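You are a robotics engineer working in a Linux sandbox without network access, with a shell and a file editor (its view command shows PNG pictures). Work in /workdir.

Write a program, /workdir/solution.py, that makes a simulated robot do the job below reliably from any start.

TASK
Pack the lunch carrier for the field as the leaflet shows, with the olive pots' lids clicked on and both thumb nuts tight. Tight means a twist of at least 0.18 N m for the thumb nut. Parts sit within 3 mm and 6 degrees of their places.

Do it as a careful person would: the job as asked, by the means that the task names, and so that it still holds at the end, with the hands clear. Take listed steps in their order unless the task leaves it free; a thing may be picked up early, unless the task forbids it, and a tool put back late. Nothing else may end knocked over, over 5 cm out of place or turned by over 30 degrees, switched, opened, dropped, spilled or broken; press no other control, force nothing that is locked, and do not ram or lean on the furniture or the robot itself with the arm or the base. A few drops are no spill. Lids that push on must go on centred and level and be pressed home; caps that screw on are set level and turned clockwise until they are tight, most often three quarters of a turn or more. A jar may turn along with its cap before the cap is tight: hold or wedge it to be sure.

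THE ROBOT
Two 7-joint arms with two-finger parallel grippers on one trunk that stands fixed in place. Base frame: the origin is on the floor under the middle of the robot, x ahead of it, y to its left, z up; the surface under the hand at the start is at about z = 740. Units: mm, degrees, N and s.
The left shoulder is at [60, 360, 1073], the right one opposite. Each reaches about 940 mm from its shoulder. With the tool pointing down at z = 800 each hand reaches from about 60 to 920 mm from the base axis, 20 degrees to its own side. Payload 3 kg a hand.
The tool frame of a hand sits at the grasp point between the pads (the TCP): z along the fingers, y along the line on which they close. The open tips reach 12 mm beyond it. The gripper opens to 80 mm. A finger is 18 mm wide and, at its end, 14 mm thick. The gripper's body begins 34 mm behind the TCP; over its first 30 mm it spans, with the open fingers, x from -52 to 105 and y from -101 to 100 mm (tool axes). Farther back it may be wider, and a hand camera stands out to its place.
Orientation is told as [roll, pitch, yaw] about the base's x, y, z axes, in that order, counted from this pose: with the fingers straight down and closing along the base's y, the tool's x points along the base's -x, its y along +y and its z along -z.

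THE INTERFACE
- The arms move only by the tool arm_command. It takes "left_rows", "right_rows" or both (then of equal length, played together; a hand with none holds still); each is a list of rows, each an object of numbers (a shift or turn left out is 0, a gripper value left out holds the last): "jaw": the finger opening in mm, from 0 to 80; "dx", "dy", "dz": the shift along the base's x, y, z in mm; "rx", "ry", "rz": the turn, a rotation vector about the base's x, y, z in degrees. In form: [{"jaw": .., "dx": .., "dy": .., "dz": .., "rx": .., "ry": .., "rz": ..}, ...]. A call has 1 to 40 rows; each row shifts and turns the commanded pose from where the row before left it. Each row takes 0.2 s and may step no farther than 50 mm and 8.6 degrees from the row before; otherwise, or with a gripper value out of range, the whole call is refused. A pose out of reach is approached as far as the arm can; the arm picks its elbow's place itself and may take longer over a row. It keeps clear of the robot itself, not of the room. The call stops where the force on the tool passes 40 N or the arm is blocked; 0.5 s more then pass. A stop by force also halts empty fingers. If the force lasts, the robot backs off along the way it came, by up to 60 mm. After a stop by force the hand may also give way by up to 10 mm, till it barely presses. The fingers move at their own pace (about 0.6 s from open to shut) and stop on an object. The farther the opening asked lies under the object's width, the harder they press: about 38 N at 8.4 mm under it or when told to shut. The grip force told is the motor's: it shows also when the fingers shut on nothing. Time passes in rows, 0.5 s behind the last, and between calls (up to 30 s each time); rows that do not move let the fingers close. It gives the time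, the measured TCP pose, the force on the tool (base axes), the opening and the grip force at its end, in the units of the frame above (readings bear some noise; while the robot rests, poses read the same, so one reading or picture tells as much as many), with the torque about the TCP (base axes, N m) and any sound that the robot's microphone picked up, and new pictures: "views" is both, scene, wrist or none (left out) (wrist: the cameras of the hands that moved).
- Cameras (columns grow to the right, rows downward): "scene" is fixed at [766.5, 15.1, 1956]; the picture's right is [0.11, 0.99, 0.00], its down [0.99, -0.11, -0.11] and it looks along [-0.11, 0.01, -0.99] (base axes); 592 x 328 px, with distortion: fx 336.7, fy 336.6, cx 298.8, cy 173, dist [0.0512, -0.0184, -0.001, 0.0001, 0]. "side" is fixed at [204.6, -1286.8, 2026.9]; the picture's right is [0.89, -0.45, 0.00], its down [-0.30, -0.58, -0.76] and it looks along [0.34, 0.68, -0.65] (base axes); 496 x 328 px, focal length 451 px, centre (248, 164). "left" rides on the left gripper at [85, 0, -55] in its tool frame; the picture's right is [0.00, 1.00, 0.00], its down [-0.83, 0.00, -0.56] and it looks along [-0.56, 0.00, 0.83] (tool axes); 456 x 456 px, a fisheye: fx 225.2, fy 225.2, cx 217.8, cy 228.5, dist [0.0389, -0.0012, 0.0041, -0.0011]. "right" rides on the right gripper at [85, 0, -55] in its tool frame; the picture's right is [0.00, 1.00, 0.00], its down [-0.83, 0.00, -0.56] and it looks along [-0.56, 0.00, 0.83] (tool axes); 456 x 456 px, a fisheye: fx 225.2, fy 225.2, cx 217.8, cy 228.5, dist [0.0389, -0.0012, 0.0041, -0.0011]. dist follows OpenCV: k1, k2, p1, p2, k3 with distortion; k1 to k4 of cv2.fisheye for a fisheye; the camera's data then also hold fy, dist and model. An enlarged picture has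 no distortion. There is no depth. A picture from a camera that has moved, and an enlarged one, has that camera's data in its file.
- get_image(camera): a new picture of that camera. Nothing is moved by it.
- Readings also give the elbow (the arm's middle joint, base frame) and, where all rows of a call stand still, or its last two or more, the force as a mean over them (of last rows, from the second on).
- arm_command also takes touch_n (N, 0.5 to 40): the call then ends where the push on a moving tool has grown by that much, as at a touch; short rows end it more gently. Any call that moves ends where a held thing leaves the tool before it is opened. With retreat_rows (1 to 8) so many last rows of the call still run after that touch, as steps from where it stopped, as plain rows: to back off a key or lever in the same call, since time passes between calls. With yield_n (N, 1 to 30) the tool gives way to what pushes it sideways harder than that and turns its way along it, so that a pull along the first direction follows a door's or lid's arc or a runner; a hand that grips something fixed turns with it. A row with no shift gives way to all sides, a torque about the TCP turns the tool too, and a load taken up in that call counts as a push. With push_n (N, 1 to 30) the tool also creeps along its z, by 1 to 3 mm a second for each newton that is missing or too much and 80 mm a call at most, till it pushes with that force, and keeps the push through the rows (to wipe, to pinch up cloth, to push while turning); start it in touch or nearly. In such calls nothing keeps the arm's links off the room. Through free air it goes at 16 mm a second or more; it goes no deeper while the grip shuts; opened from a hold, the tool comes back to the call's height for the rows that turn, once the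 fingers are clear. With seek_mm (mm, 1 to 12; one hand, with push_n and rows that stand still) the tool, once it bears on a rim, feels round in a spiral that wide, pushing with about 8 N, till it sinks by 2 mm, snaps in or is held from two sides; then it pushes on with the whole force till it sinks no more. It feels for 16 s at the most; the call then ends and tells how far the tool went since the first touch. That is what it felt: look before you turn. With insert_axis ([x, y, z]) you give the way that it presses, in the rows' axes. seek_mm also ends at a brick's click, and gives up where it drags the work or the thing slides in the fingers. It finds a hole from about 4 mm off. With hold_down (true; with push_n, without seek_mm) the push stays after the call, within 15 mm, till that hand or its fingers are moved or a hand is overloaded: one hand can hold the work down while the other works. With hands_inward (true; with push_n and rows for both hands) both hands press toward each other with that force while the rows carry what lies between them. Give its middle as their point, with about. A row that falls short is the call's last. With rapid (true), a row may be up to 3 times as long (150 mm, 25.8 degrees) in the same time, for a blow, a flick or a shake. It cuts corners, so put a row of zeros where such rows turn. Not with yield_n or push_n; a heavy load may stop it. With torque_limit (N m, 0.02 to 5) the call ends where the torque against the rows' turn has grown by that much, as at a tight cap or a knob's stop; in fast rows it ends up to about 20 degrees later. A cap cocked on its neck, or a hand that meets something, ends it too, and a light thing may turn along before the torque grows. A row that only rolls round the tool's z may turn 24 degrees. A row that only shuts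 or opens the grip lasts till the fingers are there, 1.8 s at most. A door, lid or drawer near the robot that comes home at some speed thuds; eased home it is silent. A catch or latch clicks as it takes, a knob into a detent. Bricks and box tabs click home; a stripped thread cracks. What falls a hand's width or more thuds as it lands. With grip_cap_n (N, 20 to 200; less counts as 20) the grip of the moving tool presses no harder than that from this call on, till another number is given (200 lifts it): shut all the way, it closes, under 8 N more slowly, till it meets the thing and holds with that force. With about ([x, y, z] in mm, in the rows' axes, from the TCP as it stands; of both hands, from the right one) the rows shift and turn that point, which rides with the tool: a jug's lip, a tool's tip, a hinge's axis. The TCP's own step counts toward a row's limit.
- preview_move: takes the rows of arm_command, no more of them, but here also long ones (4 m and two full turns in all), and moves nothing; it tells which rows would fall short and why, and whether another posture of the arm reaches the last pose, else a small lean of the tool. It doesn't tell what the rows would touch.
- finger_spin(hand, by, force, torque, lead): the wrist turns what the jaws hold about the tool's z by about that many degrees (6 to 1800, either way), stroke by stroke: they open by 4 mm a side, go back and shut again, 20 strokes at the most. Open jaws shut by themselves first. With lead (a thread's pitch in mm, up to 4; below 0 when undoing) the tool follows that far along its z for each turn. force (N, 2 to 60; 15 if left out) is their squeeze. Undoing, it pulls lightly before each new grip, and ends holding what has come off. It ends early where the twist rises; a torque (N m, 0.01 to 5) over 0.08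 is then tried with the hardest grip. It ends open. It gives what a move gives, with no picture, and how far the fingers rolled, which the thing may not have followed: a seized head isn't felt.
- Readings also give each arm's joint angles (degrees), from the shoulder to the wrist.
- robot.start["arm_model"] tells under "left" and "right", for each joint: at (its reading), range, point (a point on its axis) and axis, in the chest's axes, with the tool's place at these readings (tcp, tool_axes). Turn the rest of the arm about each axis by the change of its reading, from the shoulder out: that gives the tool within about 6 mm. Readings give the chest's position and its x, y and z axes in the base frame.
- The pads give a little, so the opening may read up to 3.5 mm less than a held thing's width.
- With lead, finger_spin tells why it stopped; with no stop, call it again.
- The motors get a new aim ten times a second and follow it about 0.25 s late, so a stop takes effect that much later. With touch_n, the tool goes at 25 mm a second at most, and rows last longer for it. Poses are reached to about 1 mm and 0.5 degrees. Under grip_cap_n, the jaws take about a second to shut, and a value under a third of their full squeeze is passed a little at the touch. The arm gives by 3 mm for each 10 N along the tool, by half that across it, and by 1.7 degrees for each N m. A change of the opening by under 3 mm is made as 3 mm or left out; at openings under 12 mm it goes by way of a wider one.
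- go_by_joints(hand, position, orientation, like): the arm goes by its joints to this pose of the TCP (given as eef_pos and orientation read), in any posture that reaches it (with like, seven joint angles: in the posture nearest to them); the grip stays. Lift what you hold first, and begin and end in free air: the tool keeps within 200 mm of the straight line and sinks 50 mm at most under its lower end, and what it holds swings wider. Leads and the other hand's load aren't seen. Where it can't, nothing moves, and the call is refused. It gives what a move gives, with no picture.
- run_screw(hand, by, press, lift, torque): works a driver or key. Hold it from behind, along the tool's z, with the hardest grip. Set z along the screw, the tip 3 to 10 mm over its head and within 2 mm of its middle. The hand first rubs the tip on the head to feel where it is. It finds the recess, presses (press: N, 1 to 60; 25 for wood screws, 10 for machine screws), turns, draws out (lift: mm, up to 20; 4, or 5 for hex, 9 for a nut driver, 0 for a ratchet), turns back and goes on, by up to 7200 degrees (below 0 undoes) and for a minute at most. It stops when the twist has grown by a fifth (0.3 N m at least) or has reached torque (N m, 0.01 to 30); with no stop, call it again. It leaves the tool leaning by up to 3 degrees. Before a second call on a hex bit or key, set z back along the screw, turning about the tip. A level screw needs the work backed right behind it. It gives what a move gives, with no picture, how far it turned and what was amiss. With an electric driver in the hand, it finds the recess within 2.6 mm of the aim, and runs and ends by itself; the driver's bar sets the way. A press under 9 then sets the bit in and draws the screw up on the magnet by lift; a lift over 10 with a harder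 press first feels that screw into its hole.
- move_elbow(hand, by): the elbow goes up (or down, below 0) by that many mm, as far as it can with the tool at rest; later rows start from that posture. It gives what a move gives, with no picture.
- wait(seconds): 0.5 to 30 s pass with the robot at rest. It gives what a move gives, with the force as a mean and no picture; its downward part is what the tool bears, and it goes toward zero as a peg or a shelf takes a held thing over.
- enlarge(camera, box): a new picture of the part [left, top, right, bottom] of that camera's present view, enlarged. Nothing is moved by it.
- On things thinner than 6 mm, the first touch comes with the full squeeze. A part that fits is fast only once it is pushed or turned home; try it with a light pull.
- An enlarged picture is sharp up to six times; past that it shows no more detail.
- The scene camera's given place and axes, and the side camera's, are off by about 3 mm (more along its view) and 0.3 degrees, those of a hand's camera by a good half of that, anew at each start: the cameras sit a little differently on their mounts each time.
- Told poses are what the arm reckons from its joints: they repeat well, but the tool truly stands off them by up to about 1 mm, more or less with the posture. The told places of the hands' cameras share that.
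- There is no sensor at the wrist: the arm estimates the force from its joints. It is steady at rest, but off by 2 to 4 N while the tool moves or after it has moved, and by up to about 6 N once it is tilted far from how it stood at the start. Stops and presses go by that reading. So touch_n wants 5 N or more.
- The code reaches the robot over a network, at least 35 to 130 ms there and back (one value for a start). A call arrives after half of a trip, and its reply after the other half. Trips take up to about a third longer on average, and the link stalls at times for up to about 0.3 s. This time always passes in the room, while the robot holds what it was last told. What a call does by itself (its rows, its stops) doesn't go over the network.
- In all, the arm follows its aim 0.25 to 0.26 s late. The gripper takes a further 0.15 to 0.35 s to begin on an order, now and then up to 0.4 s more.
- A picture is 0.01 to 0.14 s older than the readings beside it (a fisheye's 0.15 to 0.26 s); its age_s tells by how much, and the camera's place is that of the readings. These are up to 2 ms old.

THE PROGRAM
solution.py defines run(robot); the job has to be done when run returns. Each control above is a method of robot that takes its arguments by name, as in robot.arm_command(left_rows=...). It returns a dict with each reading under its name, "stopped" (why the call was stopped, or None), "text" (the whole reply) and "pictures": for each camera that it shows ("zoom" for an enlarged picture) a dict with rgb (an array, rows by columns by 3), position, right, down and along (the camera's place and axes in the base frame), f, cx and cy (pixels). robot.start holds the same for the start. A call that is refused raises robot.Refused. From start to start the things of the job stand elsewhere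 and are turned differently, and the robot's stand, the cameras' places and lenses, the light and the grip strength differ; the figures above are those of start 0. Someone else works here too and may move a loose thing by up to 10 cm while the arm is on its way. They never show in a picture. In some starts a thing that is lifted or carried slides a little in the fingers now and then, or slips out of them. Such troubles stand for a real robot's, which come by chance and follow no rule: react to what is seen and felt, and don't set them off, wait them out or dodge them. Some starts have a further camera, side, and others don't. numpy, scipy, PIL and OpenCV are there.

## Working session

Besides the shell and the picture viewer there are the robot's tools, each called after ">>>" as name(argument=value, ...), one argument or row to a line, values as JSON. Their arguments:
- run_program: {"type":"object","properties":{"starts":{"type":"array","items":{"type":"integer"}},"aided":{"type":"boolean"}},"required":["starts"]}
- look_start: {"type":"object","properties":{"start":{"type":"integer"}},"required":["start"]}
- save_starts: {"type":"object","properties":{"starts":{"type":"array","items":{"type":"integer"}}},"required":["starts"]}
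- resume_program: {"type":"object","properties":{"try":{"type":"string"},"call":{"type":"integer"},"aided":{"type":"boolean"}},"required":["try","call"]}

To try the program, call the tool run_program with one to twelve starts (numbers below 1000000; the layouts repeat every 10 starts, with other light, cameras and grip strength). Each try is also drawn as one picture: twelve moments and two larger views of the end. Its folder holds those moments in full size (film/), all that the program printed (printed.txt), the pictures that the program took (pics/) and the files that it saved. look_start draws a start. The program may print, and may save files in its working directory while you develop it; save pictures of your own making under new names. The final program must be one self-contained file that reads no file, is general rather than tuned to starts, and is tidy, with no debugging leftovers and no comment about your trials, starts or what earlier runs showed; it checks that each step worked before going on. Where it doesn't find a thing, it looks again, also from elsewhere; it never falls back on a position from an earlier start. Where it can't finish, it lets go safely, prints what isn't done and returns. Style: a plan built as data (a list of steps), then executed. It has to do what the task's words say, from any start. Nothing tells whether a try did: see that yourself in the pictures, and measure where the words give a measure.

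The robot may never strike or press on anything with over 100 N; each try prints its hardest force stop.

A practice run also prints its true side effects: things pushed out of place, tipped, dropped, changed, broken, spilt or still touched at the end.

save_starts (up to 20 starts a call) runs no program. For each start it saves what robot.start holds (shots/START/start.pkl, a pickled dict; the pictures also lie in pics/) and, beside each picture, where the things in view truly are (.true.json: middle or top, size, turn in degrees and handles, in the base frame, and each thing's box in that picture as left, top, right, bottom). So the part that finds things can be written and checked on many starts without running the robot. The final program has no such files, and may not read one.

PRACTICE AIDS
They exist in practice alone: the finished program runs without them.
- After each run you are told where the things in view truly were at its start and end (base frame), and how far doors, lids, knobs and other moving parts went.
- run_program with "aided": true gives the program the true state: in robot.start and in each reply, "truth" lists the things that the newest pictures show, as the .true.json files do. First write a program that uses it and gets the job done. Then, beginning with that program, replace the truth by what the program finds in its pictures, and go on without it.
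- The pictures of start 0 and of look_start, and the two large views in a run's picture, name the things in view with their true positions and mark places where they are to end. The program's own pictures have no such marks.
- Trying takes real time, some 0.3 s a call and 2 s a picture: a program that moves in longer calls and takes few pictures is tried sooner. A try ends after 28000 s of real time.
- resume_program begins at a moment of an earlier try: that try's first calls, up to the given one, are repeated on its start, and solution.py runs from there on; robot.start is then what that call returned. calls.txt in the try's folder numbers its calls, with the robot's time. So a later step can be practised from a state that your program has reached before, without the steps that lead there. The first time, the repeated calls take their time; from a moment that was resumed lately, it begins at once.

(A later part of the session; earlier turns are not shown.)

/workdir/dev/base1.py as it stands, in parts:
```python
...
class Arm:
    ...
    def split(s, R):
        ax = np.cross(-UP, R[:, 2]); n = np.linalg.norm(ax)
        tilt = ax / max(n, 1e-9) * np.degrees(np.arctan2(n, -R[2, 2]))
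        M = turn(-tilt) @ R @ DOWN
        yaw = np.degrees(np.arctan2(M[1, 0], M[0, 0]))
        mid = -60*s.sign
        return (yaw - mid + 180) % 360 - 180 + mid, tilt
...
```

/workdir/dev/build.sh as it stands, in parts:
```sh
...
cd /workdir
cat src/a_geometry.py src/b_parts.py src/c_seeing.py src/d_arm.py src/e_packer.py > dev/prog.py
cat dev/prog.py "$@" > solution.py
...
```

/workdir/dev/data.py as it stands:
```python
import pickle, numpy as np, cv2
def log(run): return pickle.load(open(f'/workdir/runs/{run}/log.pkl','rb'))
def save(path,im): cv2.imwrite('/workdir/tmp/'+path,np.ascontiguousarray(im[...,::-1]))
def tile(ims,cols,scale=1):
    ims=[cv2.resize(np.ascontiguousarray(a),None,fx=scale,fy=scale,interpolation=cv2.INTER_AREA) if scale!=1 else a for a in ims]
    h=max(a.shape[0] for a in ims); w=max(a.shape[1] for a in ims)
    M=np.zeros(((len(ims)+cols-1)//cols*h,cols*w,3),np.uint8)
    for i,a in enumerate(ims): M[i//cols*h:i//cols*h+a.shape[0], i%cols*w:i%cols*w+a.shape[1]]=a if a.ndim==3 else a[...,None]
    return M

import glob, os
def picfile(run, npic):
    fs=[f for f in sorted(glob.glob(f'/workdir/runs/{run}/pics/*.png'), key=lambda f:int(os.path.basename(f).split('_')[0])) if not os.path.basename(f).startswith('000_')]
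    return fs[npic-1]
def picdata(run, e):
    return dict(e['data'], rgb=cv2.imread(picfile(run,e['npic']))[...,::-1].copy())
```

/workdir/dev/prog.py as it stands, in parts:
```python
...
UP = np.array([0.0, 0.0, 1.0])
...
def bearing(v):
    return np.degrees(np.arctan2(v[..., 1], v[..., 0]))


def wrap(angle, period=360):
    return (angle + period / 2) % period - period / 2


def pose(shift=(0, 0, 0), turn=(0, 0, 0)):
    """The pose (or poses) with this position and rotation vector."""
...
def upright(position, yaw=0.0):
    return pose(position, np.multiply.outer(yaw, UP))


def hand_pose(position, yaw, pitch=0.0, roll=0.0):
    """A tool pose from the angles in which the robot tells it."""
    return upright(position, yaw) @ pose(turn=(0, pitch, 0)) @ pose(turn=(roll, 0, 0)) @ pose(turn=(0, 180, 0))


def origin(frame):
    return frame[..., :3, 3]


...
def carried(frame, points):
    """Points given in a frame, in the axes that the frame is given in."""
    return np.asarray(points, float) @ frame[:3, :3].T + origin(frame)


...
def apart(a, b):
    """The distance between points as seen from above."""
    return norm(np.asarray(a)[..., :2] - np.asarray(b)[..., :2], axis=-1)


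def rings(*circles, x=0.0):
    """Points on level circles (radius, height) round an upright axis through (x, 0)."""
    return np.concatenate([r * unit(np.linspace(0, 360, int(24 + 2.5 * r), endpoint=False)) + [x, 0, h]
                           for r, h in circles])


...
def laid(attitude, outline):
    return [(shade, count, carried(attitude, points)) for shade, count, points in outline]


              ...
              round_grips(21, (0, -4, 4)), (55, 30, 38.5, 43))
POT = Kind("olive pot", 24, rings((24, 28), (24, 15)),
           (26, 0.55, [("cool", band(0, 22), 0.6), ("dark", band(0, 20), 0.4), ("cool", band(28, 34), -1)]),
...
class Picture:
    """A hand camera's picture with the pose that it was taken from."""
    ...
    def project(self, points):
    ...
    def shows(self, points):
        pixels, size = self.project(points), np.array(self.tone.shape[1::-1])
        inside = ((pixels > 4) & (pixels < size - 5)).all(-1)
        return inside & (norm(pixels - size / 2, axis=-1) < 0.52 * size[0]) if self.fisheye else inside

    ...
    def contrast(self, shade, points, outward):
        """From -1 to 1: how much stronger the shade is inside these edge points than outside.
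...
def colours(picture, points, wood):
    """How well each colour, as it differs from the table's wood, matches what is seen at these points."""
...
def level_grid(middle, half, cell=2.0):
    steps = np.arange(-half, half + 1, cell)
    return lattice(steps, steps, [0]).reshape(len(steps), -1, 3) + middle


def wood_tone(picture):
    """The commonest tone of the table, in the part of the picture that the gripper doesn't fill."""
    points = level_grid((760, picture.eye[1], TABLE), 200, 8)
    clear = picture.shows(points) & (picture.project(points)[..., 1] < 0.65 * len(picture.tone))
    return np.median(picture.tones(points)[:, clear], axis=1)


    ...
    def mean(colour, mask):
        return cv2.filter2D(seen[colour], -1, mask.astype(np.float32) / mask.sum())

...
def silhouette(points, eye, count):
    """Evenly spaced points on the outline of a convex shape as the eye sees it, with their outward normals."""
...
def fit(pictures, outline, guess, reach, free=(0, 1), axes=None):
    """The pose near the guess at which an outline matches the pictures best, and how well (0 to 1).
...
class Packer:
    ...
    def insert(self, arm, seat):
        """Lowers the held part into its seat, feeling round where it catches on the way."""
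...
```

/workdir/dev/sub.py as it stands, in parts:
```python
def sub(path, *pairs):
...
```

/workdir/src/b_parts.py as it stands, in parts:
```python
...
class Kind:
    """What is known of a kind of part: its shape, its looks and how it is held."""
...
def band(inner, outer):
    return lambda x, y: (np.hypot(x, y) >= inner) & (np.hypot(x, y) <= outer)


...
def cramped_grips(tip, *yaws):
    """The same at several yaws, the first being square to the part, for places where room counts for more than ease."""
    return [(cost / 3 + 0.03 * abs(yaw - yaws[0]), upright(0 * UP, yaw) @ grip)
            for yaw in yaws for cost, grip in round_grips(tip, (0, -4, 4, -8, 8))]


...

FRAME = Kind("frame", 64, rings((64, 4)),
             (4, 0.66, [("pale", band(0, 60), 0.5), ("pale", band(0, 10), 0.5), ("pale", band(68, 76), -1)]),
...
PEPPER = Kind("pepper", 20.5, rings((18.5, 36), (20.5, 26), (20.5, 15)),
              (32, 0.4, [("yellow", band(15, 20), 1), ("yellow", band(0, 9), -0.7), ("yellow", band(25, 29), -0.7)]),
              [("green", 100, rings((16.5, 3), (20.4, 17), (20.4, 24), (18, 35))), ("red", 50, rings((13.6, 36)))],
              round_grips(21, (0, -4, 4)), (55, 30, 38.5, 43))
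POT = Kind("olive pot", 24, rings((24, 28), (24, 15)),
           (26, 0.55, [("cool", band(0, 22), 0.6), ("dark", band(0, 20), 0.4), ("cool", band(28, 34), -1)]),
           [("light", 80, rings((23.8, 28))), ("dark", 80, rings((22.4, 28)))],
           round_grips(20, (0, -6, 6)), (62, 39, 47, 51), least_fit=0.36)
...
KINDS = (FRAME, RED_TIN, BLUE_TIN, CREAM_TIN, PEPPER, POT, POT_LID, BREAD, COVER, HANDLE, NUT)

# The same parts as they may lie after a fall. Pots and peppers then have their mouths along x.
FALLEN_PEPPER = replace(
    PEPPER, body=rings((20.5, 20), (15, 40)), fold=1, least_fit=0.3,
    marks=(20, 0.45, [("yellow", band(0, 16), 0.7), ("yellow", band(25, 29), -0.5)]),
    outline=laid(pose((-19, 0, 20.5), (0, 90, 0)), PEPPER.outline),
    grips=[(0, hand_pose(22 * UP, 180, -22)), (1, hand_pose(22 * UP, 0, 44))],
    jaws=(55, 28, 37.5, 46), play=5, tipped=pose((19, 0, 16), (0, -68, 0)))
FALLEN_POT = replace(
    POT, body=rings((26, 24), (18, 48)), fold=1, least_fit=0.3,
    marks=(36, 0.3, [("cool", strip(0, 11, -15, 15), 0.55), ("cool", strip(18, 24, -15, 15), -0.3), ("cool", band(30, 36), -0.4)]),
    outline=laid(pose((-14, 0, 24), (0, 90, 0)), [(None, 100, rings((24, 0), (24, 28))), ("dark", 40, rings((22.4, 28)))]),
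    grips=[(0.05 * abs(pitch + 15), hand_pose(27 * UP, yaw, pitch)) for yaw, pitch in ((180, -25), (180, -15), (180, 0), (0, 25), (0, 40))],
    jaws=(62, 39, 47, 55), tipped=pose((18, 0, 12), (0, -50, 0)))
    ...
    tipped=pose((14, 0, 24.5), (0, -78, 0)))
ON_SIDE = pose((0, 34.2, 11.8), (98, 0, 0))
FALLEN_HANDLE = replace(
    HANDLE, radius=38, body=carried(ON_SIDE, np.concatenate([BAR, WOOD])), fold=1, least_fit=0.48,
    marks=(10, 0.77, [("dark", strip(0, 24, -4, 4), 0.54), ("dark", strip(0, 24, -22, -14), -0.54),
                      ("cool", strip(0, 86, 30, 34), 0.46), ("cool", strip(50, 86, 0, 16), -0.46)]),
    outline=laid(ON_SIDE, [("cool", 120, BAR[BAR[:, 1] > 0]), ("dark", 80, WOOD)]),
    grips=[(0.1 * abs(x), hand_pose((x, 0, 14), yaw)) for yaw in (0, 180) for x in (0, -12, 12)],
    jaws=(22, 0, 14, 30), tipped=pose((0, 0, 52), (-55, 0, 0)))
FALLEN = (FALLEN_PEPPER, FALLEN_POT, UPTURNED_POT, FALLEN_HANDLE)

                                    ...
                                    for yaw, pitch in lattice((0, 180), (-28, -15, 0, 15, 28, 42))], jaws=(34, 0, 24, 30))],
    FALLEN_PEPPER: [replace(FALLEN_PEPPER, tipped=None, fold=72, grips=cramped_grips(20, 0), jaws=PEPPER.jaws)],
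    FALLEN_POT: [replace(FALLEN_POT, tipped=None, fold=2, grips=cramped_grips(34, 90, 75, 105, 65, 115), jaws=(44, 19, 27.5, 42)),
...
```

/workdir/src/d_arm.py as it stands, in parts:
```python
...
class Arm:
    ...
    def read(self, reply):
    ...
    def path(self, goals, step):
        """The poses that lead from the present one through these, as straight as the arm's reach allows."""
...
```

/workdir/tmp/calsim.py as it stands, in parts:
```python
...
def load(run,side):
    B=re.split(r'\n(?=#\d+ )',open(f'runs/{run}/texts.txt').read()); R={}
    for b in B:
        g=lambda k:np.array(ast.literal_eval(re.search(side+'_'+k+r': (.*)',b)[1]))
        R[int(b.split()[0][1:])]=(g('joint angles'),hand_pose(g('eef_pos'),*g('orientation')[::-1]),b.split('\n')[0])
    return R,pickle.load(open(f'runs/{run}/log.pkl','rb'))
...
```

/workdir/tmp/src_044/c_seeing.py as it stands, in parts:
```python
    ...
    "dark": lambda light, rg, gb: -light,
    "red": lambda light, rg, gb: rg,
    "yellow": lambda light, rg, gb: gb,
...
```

```bash
cd /workdir; cat > tmp/gbase.py <<'E'
import sys,pickle,glob,time; sys.path.insert(0,'/workdir/dev')
from data import *; from prog import *; import prog
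np.set_printoptions(precision=2,suppress=True,linewidth=200)
def G(run): return pickle.load(open(f'/workdir/runs/{run}/gathered.pkl','rb'))
RUNS=[f'048_start{n}' for n in range(40,50)]
def pic(run,e): return Picture(picdata(run,e),e['camera'])
def cases():
    for run in RUNS:
        g=G(run)
        for i in sorted({e['tag'][1] for e in g if len(e['tag'])>1}):
            es=[e for e in g if e['tag'][:2]==('far',i)]; ov=[e for e in g if e['tag'][:2]==('over',i)]
            if len(es)==3: yield run,es[0]['tag'][2],ov[0],es
E
python3 - <<'E'
exec(open('/workdir/tmp/gbase.py').read())
ims=[]
C=list(cases()); print(len(C), C[0][1])
for k,(run,o,ov,es) in enumerate(C):
    if k in (0,1,3,6,7,12) or o['name']=='olive pot':
        for e in es:
            a=cv2.resize(picdata(run,e)['rgb'],(150,150),interpolation=cv2.INTER_AREA); cv2.putText(a,f"{k} t{o['tilt']}",(3,14),0,0.45,(255,255,0),1); ims.append(a)
save('m.png',tile(ims,9))
E
```

```text
27 {'name': 'stuffed pepper', 'centre': [663.0, 221.0, 763.0], 'size': [41.0, 41.0, 38.0], 'yaw': -74.0, 'tilt': 50, 'foot_top_z': [733.0, 793.0]}
```

View /workdir/tmp/m.png

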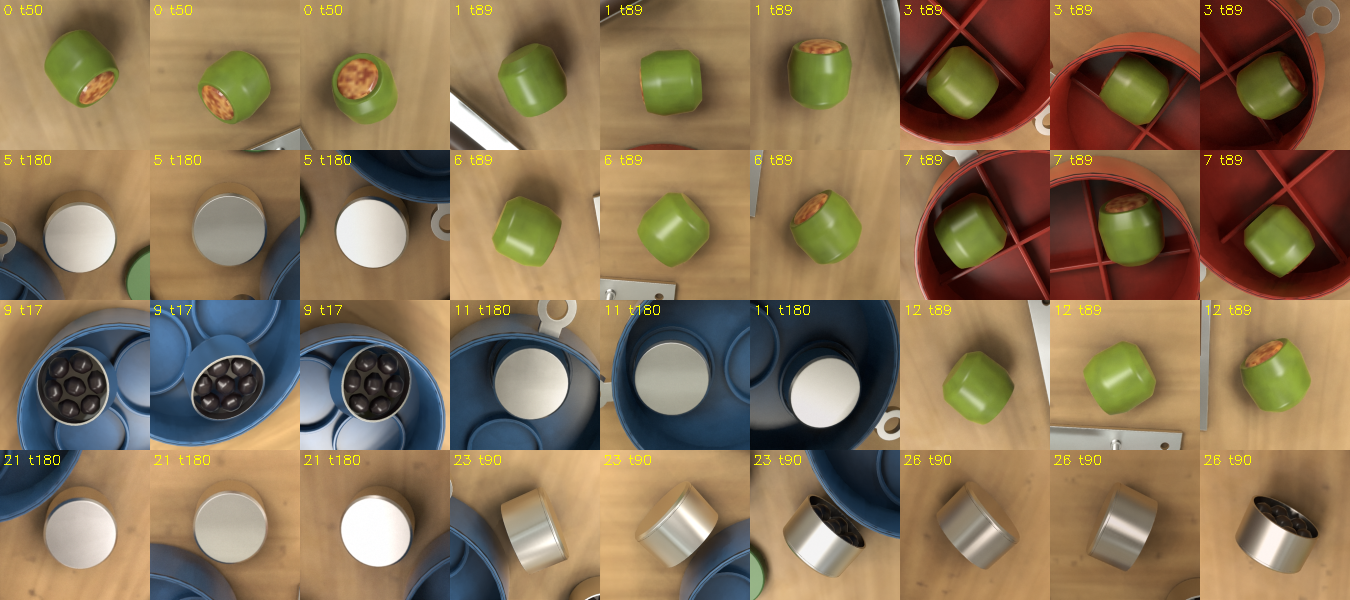

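```bash
cd /workdir; cat > tmp/t_prof.py <<'E'
exec(open('/workdir/tmp/gbase.py').read())
C=[c for c in cases() if c[1]['name']!='olive pot' and c[1]['tilt']==89 and c[1]['centre'][2]<762]
prof=np.array([(10,0),(19.5,10),(20.4,28),(15.5,37)],float)
Ps=[]
for run,o,ov,es in C[:9]:
    P=[pic(run,e) for e in es]
    out=laid(pose((-19,0,20.2),(0,90,0)),[("green",100,rings(*prof)),("red",50,rings((13.6,36)))])
    T,s=max((fit(P,out,upright(np.r_[o['centre'][:2],740],y),10,(0,1,5)) for y in range(0,360,30)),key=lambda f:f[1])
    Ps.append([P,T@pose((-19,0,20.2),(0,90,0))]); print(o['centre'],origin(T),round(bearing(T[:3,0])),round(s,2))
def score(prof):
    s=0
    for P,T in Ps:
        for p in P:
            e,n=silhouette(carried(T,rings(*prof)),p.eye,100); s+=p.contrast("green",e[None],0.5*n).mean()
    return s/len(Ps)/3
for it in range(4):
    for d in (1,0.4):
      for i,j in itertools.product(range(4),range(2)):
        if (i,j)==(0,1): continue
        def ch(k): q=prof.copy(); q[i,j]+=k*d; return q
        prof=max((ch(k) for k in (0,-1,1,-2,2)),key=score)
    for x in Ps: x[1],_=fit(x[0],[("green",100,rings(*prof))],x[1],1.5,range(5),x[1]@pose(19*UP))
    print(prof.tolist(),score(prof))
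for h in (35,36,37,38):
  print(h,[round(np.mean([max(p.contrast("red",e[None],0.5*n).mean() for p in P for e,n in [silhouette(carried(T,rings((r,h))),p.eye,50)]) for P,T in Ps]),2) for r in (13,13.6,14.2)])
print([carried(T,19*UP) for _,T in Ps][:4])
E
time python3 tmp/t_prof.py
```

```text
[793.0, 252.0, 760.0] [792.83 253.45 740.  ] -91 0.2
[801.0, 293.0, 760.0] [802.55 294.23 740.  ] -79 0.2
[754.0, 226.0, 760.0] [756.4  227.92 740.  ] -132 0.22
[658.0, 255.0, 760.0] [657.5  255.99 740.  ] -47 0.24
[750.0, 290.0, 760.0] [750.03 291.46 740.  ] -66 0.24
[633.0, 221.0, 760.0] [632.87 221.4  740.  ] -62 0.27
[743.0, 308.0, 760.0] [742.4  308.09 740.  ] -59 0.23
[763.0, 319.0, 760.0] [763.76 319.16 740.  ] 24 0.18
[728.0, 256.0, 760.0] [727.09 256.67 740.  ] -63 0.21
[[11.6, 0.0], [19.5, 10.0], [20.0, 28.0], [15.9, 37.0]] 0.38644424
[[11.6, 0.0], [19.5, 9.0], [20.0, 26.6], [16.3, 37.0]] 0.39561772
[[11.6, 0.0], [19.5, 9.0], [20.0, 27.0], [16.3, 37.0]] 0.39600787
[[11.6, 0.0], [19.5, 8.2], [20.0, 27.0], [16.3, 37.0]] 0.3929464
35 [np.float32(0.18), np.float32(0.16), np.float32(0.13)]
36 [np.float32(0.29), np.float32(0.29), np.float32(0.26)]
37 [np.float32(0.31), np.float32(0.34), np.float32(0.33)]
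38 [np.float32(0.23), np.float32(0.23), np.float32(0.2)]
[array([792.48, 252.5 , 757.18]), array([802.96, 292.9 , 757.55]), array([756.76, 228.18, 760.7 ]), array([657.47, 256.15, 760.64])]
real	0m19.563s
user	0m22.055s
sys	0m3.791s
```

```bash
cd /workdir; for n in 40 41 42 43 44 45 46 47 48 49; do for f in runs/0[0-3]*_start$n/dbg.txt; do echo $f $(grep "  mount" $f | cut -c1-60); done; done
```

```text
runs/030_start40/dbg.txt mount [ 0.32 -0.37 1.24] [ 0.11 0. -0.05] miss 0.28 9 mount [0.38 0.38 2.11] [ 0.04 0.11 -0.26] miss 0.25 9
runs/031_start40/dbg.txt mount [ 0.54 -0.19 0.96] [ 0.13 -0.05 -0.12] miss 0.15 9 mount [0.43 0.52 2.09] [ 0.05 0.09 -0.22] miss 0.32 9
runs/030_start41/dbg.txt mount [ 0.58 -2.73 -0.24] [-0.2 -0.02 -0.12] miss 0.10 9 mount [ 1.24 -0.14 -3.31] [0. 0.22 0.06] miss 0.19 9
runs/031_start41/dbg.txt mount [ 0.35 -2.43 -0.44] [-0.08 0.05 0. ] miss 0.14 9 mount [ 1.39 -0.21 -3.51] [0.03 0.19 0. ] miss 0.57 9
runs/030_start42/dbg.txt mount [ 0.35 2.37 -1.91] [-0.05 0.02 -0.06] miss 0.27 9 mount [-0.37 -0.39 -0.03] [-0.03 -0.12 -0.08] miss 0.18 9
runs/031_start42/dbg.txt mount [ 0.41 2.33 -1.95] [-0.04 -0.06 0.01] miss 0.36 9 mount [-0.56 -0.39 -0.17] [-0.1 -0.02 -0.11] miss 0.17 9
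runs/030_start43/dbg.txt mount [0.32 0.03 1.81] [-0.05 -0.11 0.11] miss 0.12 9 mount [ 0.8 -2.08 2.26] [0.06 0.03 0.1 ] miss 0.22 9
runs/031_start43/dbg.txt mount [ 0.15 -0.15 1.59] [-0.13 -0.02 0.11] miss 0.25 9 mount [ 0.9 -2.24 2.4 ] [0.06 0.01 0.08] miss 0.25 9
runs/030_start44/dbg.txt mount [-0.32 -0.65 -2.86] [-0.01 0.05 0.2 ] miss 0.18 9 mount [-0.16 -0.46 1.99] [ 0.13 -0.09 0.02] miss 0.19 9
runs/031_start44/dbg.txt mount [-0.34 -0.59 -2.99] [0.01 0.03 0.24] miss 0.21 9 mount [-0.25 -0.55 1.63] [ 0.06 -0.05 0.04] miss 0.18 9
runs/030_start45/dbg.txt mount [0.33 1.24 2.6 ] [ 0.16 0.22 -0.01] miss 0.19 9 mount [-1.17 -0.79 -1.48] [0.15 0.21 0.11] miss 0.14 9
runs/031_start45/dbg.txt mount [0.46 1.29 2.33] [0.12 0.11 0.05] miss 0.33 9 mount [-0.86 -0.93 -1.57] [0.11 0.1 0.18] miss 0.21 9
runs/030_start46/dbg.txt mount [ 2.2 -0.32 3.51] [0.13 0.03 0.11] miss 0.15 9 mount [-1.29 -2.15 0.28] [-0.14 -0.07 0.03] miss 0.20 9
runs/031_start46/dbg.txt mount [ 2.21 -0.36 3.44] [0.1 0.08 0.04] miss 0.16 9 mount [-1.07 -1.92 0.33] [-0.05 -0.13 0.01] miss 0.16 9
runs/030_start47/dbg.txt mount [-0.08 -0.19 -1.16] [-0.03 -0.25 -0.05] miss 0.34 9 mount [1.61 0.36 0.07] [-0.03 -0.11 0.06] miss 0.27 9
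runs/031_start47/dbg.txt mount [-0.2 0.05 -1.26] [ 0.01 -0.25 0.08] miss 0.27 9 mount [1.48 0.41 0.27] [ 0.02 -0.07 0.1 ] miss 0.30 9
runs/030_start48/dbg.txt mount [-1.08 -0.35 -0.06] [-0.13 0.02 0.11] miss 0.18 9 mount [0.71 0.75 0.31] [0.03 0.06 0.05] miss 0.47 9
runs/031_start49/dbg.txt mount [ 0.16 -0.47 2.76] [-0.18 0.01 -0.04] miss 0.15 9 mount [-0.47 -0.79 4.31] [ 0.02 0.15 -0.06] miss 0.26 9
```

```bash
cd /workdir; cat >> tmp/gbase.py <<'E'
import re,functools
@functools.cache
def mounts(run):
    for r in ('031','030'):
        try: L=[l for l in open(f'/workdir/runs/{r}{run[3:]}/dbg.txt') if l.startswith('  mount')]
        except OSError: continue
        if len(L)>=2: return {s:pose(*[list(map(float,x.split())) for x in re.findall(r'\[(.*?)\]',l)[:2]]) for s,l in zip(('right','left'),L)}
def side(e):
    return 'left' if (e['tag'][2]['centre'][1] if len(e['tag'])>1 else e['camera'][1,3])>0 else 'right'
def pic(run,e): return Picture(picdata(run,e),e['camera']@mounts(run)[side(e)])
E
time python3 tmp/t_prof.py
```

```text
[793.0, 252.0, 760.0] [793.06 252.72 740.  ] -84 0.32
[801.0, 293.0, 760.0] [800.89 294.86 740.  ] -86 0.31
[754.0, 226.0, 760.0] [753.75 226.76 740.  ] -132 0.34
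[658.0, 255.0, 760.0] [657.59 255.54 740.  ] -45 0.29
[750.0, 290.0, 760.0] [750.18 290.65 740.  ] -65 0.28
[633.0, 221.0, 760.0] [632.78 221.66 740.  ] -59 0.31
[743.0, 308.0, 760.0] [742.25 308.21 740.  ] -56 0.29
[763.0, 319.0, 760.0] [763.28 320.44 740.  ] -64 0.29
[728.0, 256.0, 760.0] [727.39 256.05 740.  ] -59 0.31
[[12.0, 0.0], [19.5, 7.2], [20.0, 26.6], [16.1, 37.0]] 0.53676564
[[12.4, 0.0], [19.5, 7.2], [20.4, 26.200000000000003], [16.1, 37.0]] 0.5417467
[[12.4, 0.0], [19.5, 7.2], [20.4, 26.200000000000003], [16.1, 37.0]] 0.5421345
[[12.4, 0.0], [19.5, 7.2], [20.4, 25.800000000000004], [16.1, 37.0]] 0.54226094
35 [np.float32(0.28), np.float32(0.25), np.float32(0.22)]
36 [np.float32(0.53), np.float32(0.54), np.float32(0.48)]
37 [np.float32(0.56), np.float32(0.62), np.float32(0.56)]
38 [np.float32(0.27), np.float32(0.17), np.float32(0.14)]
[array([793.11, 252.5 , 759.2 ]), array([801.07, 294.49, 759.33]), array([753.85, 226.92, 759.68]), array([657.89, 255.39, 760.97])]
real	0m19.587s
user	0m22.024s
sys	0m3.840s
```

```bash
cd /workdir; cat > tmp/t_wide.py <<'E'
exec(open('/workdir/tmp/gbase.py').read())
def wides():
    for run in RUNS:
        for e in G(run):
            if e['tag'][0] in ('wide','over'): yield run,e,e['truth']
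    for run,lo,hi,tr in (('047_start85',34,141,None),):
        L={e['npic']:e for e in log(run) if e['data'].get('model')=='fisheye' and lo<=e['npic']<=hi}
        for e in list(L.values())[:30]: yield run,e,e['truth']
    L={e['npic']:e for e in log('034_start24') if e['data'].get('model')=='fisheye' and e['n']>=480}
    for e in list(L.values())[:16]: yield '034_start24',e,[dict(name='olive pot',centre=[747,-113,764],tilt=90)]
def P_(run,e): return pic(run,e) if 'tag' in e else Picture(picdata(run,e),e['camera'])
if __name__=='__main__':
  ims=[]
  for run,e,tr in wides():
    for o in tr:
        if o['name']=='olive pot' and o['tilt']==90 and apart(o['centre'],origin(e['camera']))<230:
            P=P_(run,e); g=level_grid(np.r_[o['centre'][:2],740+38],50,1.0)
            if P.shows(g).mean()<0.8: continue
            a=cv2.remap(P.data['rgb'],P.project(g).astype(np.float32),None,cv2.INTER_LINEAR); c=colours(P,g,wood_tone(P))
            ims.append(np.vstack([a,(np.dstack([c['cool'],c['cool'],np.maximum(c['cool'],c['dark'])])*255).astype(np.uint8)]))
  print(len(ims)); save('m.png',tile(ims[:36],12))
E
python3 tmp/t_wide.py
```

```text
28
```

View /workdir/tmp/m.png

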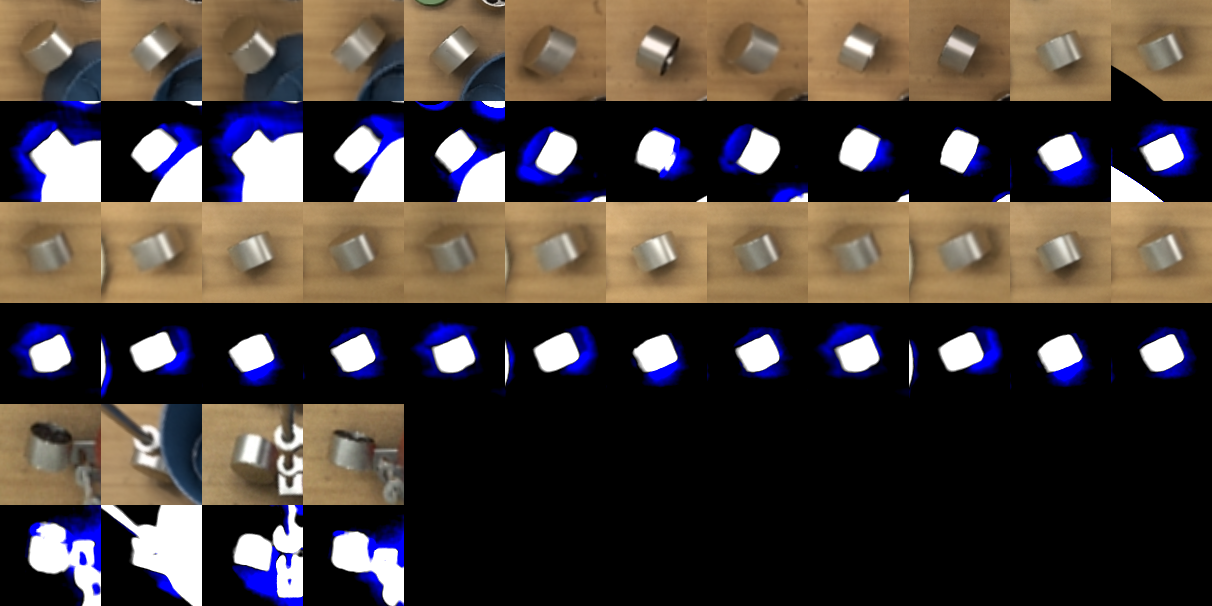

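```bash
cd /workdir/dev; python3 - <<'E'
from sub import sub
sub('b_parts.py',
 ('''[("green", 100, rings((16.5, 3), (20.4, 17), (20.4, 24), (18, 35))), ("red", 50, rings((13.6, 36)))]''',
  '''[("green", 100, rings((12.4, 0), (19.6, 8), (20.4, 26), (16, 37))), ("red", 50, rings((13.6, 37)))]'''),
 (('# The same parts as they may lie','ON_SIDE = '),'''# The same parts as they may lie after a fall.
PEPPER_PATCH = (22, 0.6, [("yellow", band(0, 18), 1), ("yellow", band(27, 31), -0.7)])
POT_PATCH = (36, 0.55, [("pale", band(0, 14), 1), ("cool", band(28, 34), -1)]
             + [(colour, band(0, 14), -1) for colour in ("green", "blue", "yellow")])
LEANING_PEPPER = fallen(PEPPER, 50, 22.7, 50, 19, jaws=(55, 30, 38, 46))
LYING_PEPPER = fallen(PEPPER, 89, 20, 68, 22, jaws=(55, 30, 38, 46), marks=PEPPER_PATCH, least_fit=0.28)
UPTURNED_PEPPER = fallen(PEPPER, 180, 19, 68, 22, PEPPER.outline[:1], jaws=(55, 30, 38, 46), least_fit=0.38)
LYING_POT = fallen(POT, 90, 24, 50, 26, [(None, 100, rings((24, 0), (24, 28))), ("dark", 40, rings((22.4, 28)))],
                   jaws=(62, 39, 47, 55), marks=POT_PATCH, least_fit=0.24)
UPTURNED_POT = fallen(POT, 180, 14, 78, 26, [(None, 100, rings((23.5, 0)))], jaws=(62, 39, 47, 55), least_fit=0.38)
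'''),
 ('FALLEN = (FALLEN_PEPPER, FALLEN_POT, UPTURNED_POT, FALLEN_HANDLE)','FALLEN = (LEANING_PEPPER, LYING_PEPPER, UPTURNED_PEPPER, LYING_POT, UPTURNED_POT, FALLEN_HANDLE)'),
 (('    FALLEN_PEPPER: [','}\n'),'''    LYING_POT: [replace(LYING_POT, tipped=None, fold=2, grips=cramped_grips(34, 90, 75, 105, 65, 115), jaws=(44, 19, 27.5, 42)),
                replace(LYING_POT, tipped=None, fold=2, grips=cramped_grips(19, 0, -12, 12))],
    **dict.fromkeys((POT, UPTURNED_POT), [replace(POT, grips=cramped_grips(20, 0))]),
    **dict.fromkeys((PEPPER, LEANING_PEPPER, LYING_PEPPER, UPTURNED_PEPPER), [replace(PEPPER, grips=cramped_grips(20, 0), play=5)]),
'''),
 ('''FRAME = Kind(''','''def fallen(kind, tilt, height, turn, tipped_height, outline=None, marks=(), **changes):
    """A round part that rests tilted toward x, with its middle at a height, and is to be turned back by so much."""
    attitude = pose(height * UP, (0, tilt, 0)) @ pose(-kind.outline[0][2][:, 2].max() / 2 * UP)
    grips = [(0, hand_pose((height + 3) * UP, 180, -turn / 3)), (1, hand_pose((height + 3) * UP, 0, 2 * turn / 3))]
    return replace(kind, body=rings((kind.radius + 1, height), (0.8 * kind.radius, 2 * height)), marks=marks,
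                   outline=laid(attitude, outline or kind.outline), grips=grips, fold=72 if tilt == 180 else 1,
                   tipped=pose(tipped_height * UP, (0, -turn, 0)) @ pose(-height * UP), **changes)


FRAME = Kind('''))
E
cd /workdir; dev/build.sh >/dev/null; cat > tmp/t_forms.py <<'E'
exec(open('/workdir/tmp/gbase.py').read())
rng=np.random.default_rng(0)
for run,o,ov,es in cases():
    P=[pic(run,e) for e in es]; out=[]
    z=740 if o['centre'][2]<765 and not (o['tilt']==180 and o['centre'][2]>757) else 747
    g=np.r_[o['centre'][:2]+rng.uniform(-6,6,2),z]
    for k in KINDS+FALLEN:
        if k.name in o['name'] and k.name!='pot lid':
            F=[fit(P,k.outline,upright(g,y),10,k.freedom) for y in np.arange(0,360/k.fold,30)]
            T,s=max(F,key=lambda f:f[1])
            flip=max([f[1] for f in F if abs(wrap(bearing(f[0][:3,0])-bearing(T[:3,0])))>90],default=0)
            out.append(f"{s:.2f}"+(f"/{flip:.2f} y{wrap(bearing(T[:3,0])):4.0f}" if k.fold==1 else '')+f" e{apart(origin(T),o['centre']):4.1f}")
    print(run[-2:],o['name'][-3:],f"{o['tilt']:3}",z,*out,sep=' | ')
E
time python3 tmp/t_forms.py
```

```text
40 | per |  50 | 740 | 0.16 e 3.4 | 0.54/0.21 y -60 e 1.6 | 0.26/0.21 y -55 e 2.4 | 0.23 e 1.0
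40 | per |  89 | 740 | 0.16 e 1.7 | 0.17/0.15 y-108 e 1.3 | 0.39/0.22 y -84 e 1.2 | 0.25 e 1.4
41 | per |  89 | 740 | 0.19 e 2.6 | 0.19/0.18 y-108 e 1.4 | 0.40/0.23 y -87 e 2.1 | 0.28 e 2.7
41 | per |  89 | 747 | 0.26 e 2.7 | 0.29/0.29 y   2 e 2.2 | 0.49/0.35 y -90 e 1.8 | 0.37 e 2.1
41 | per |  89 | 740 | 0.16 e 1.9 | 0.19/0.18 y-146 e 1.7 | 0.41/0.21 y-132 e 1.5 | 0.22 e 1.5
41 | pot | 180 | 740 | 0.28 e 1.4 | 0.19/0.18 y  37 e 5.0 | 0.48 e 1.3
42 | per |  89 | 740 | 0.16 e 1.0 | 0.18/0.17 y -55 e 0.2 | 0.35/0.22 y -45 e 1.2 | 0.20 e 0.6
42 | per |  89 | 747 | 0.21 e 0.3 | 0.32/0.27 y-153 e 0.8 | 0.41/0.35 y-166 e 1.4 | 0.37 e 1.0
42 | per |  89 | 740 | 0.18 e 1.6 | 0.18/0.16 y -81 e 0.4 | 0.32/0.22 y -66 e 1.1 | 0.23 e 1.0
42 | pot |  17 | 747 | 0.41 e 3.6 | 0.26/0.24 y  23 e 7.7 | 0.43 e 2.4
43 | per |  89 | 747 | 0.26 e 2.9 | 0.32/0.30 y 158 e 5.3 | 0.44/0.32 y 139 e 2.0 | 0.39 e 2.5
43 | pot | 180 | 747 | 0.21 e 9.5 | 0.25/0.20 y -81 e 5.8 | 0.54 e 1.0
44 | per |  89 | 740 | 0.16 e 0.2 | 0.20/0.16 y-151 e 3.2 | 0.37/0.24 y -61 e 1.2 | 0.23 e 0.5
44 | per |  89 | 747 | 0.27 e 2.0 | 0.30/0.29 y 150 e 0.9 | 0.38/0.30 y -95 e 1.7 | 0.35 e 1.4
44 | per |  89 | 740 | 0.18 e 2.1 | 0.17/0.16 y  50 e 0.9 | 0.32/0.21 y -55 e 1.1 | 0.20 e 0.8
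45 | per |  89 | 740 | 0.19 e 1.1 | 0.20/0.18 y -80 e 0.9 | 0.35/0.22 y -65 e 1.8 | 0.24 e 0.6
46 | per |  89 | 740 | 0.17 e 1.4 | 0.20/0.17 y -67 e 0.9 | 0.36/0.24 y -62 e 1.0 | 0.24 e 1.2
46 | per |  50 | 740 | 0.18 e 3.1 | 0.54/0.20 y  55 e 0.9 | 0.26/0.22 y  73 e 0.5 | 0.22 e 0.7
47 | per |  89 | 740 | 0.17 e 1.1 | 0.19/0.18 y -40 e 0.6 | 0.36/0.22 y -35 e 0.9 | 0.21 e 0.8
47 | per |  89 | 740 | 0.16 e 1.7 | 0.16/0.16 y -66 e 1.5 | 0.34/0.20 y -66 e 0.6 | 0.25 e 0.3
47 | per |  50 | 740 | 0.16 e 4.1 | 0.52/0.22 y -61 e 1.2 | 0.25/0.20 y -76 e 1.0 | 0.22 e 0.8
47 | pot | 180 | 740 | 0.29 e 1.3 | 0.17/0.16 y -35 e 5.6 | 0.50 e 1.0
48 | per |  89 | 740 | 0.16 e 2.0 | 0.16/0.14 y -75 e 1.2 | 0.30/0.20 y -58 e 1.9 | 0.25 e 1.9
48 | pot |  90 | 740 | 0.15 e 3.2 | 0.39/0.38 y  43 e 0.1 | 0.18 e 1.9
49 | per |  89 | 740 | 0.18 e 0.7 | 0.21/0.19 y-146 e 3.5 | 0.38/0.22 y -54 e 1.9 | 0.23 e 2.2
49 | per |  89 | 740 | 0.19 e 2.1 | 0.18/0.16 y-116 e 2.2 | 0.40/0.20 y -93 e 1.3 | 0.26 e 1.9
49 | pot |  90 | 740 | 0.12 e 8.7 | 0.43/0.42 y-116 e 0.7 | 0.20 e 1.1
real	1m10.142s
user	1m11.669s
sys	0m4.375s
```

```bash
cd /workdir/dev; python3 - <<'E'
from sub import sub
sub('c_seeing.py',('''    "red": lambda''','''    "black": lambda light, rg, gb: np.exp(10 - 3 * light),
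    "red": lambda'''))
sub('b_parts.py',('("dark", 40, rings((22.4, 28)))','("black", 50, rings((22.4, 28)))'))
E
cd /workdir; dev/build.sh >/dev/null; sed 's/^for run,o,ov,es in cases():/for run,o,ov,es in [c for c in cases() if "pot" in c[1]["name"]]:/' tmp/t_forms.py > tmp/t_forms2.py; python3 tmp/t_forms2.py; cat > tmp/t_pep.py <<'E'
exec(open('/workdir/tmp/gbase.py').read())
import collections
OLD=[("green", 100, rings((16.5, 3), (20.4, 17), (20.4, 24), (18, 35))), ("red", 50, rings((13.6, 36)))]
R=collections.defaultdict(list)
for run in [f'043_start{n}' for n in range(88,98)]:
    for e in log(run):
        if e['name']=='pepper' and not e['first']:
            key=('wide' if e['data'].get('model')=='fisheye' else 'zoom', e['reach'], e['guess'][2,3]>742)
            if key[0]=='wide' and e['npic']%2: continue
            P=Picture(picdata(run,e),e['camera'])
            a,sa=fit([P],OLD,e['guess'],e['reach'],e['free']); b,sb=fit([P],PEPPER.outline,e['guess'],e['reach'],e['free'])
            R[key].append((sa,sb,apart(origin(a),origin(b)),apart(origin(a),origin(e['guess'])),apart(origin(b),origin(e['guess']))))
for k,v in R.items(): print(k,len(v),np.percentile(v,(0,5,50,100),axis=0).T.round(2).tolist())
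E
python3 tmp/t_pep.py
```

```text
41 | pot | 180 | 740 | 0.28 e 1.4 | 0.16/0.14 y  36 e 5.0 | 0.48 e 1.3
42 | pot |  17 | 747 | 0.41 e 3.6 | 0.23/0.21 y  -8 e 0.4 | 0.43 e 2.4
43 | pot | 180 | 747 | 0.22 e 9.4 | 0.24/0.19 y -81 e 5.5 | 0.55 e 1.0
47 | pot | 180 | 740 | 0.29 e 1.3 | 0.13/0.13 y -88 e 6.9 | 0.50 e 1.0
48 | pot |  90 | 740 | 0.14 e14.7 | 0.37/0.29 y  43 e 0.2 | 0.18 e 1.9
49 | pot |  90 | 740 | 0.10 e12.1 | 0.39/0.33 y  64 e 0.8 | 0.19 e 4.1
('wide', 12, np.False_) 119 [[0.51, 0.55, 0.63, 0.74], [0.48, 0.52, 0.62, 0.69], [0.0, 0.01, 0.21, 1.02], [0.11, 0.25, 1.14, 2.81], [0.01, 0.34, 1.31, 3.32]]
('zoom', 12, np.False_) 41 [[0.59, 0.63, 0.65, 0.66], [0.58, 0.63, 0.65, 0.67], [0.0, 0.0, 0.01, 0.05], [0.39, 0.45, 0.71, 1.0], [0.44, 0.45, 0.71, 1.0]]
('zoom', 8, np.False_) 41 [[0.07, 0.48, 0.51, 0.55], [0.07, 0.53, 0.56, 0.59], [0.08, 0.1, 0.34, 2.31], [0.17, 0.2, 0.53, 9.69], [0.15, 0.21, 0.57, 11.48]]
('zoom', 10, np.True_) 40 [[0.59, 0.61, 0.69, 0.74], [0.6, 0.62, 0.7, 0.74], [0.01, 0.01, 0.06, 0.1], [0.1, 0.18, 0.79, 1.98], [0.14, 0.18, 0.76, 2.04]]
```

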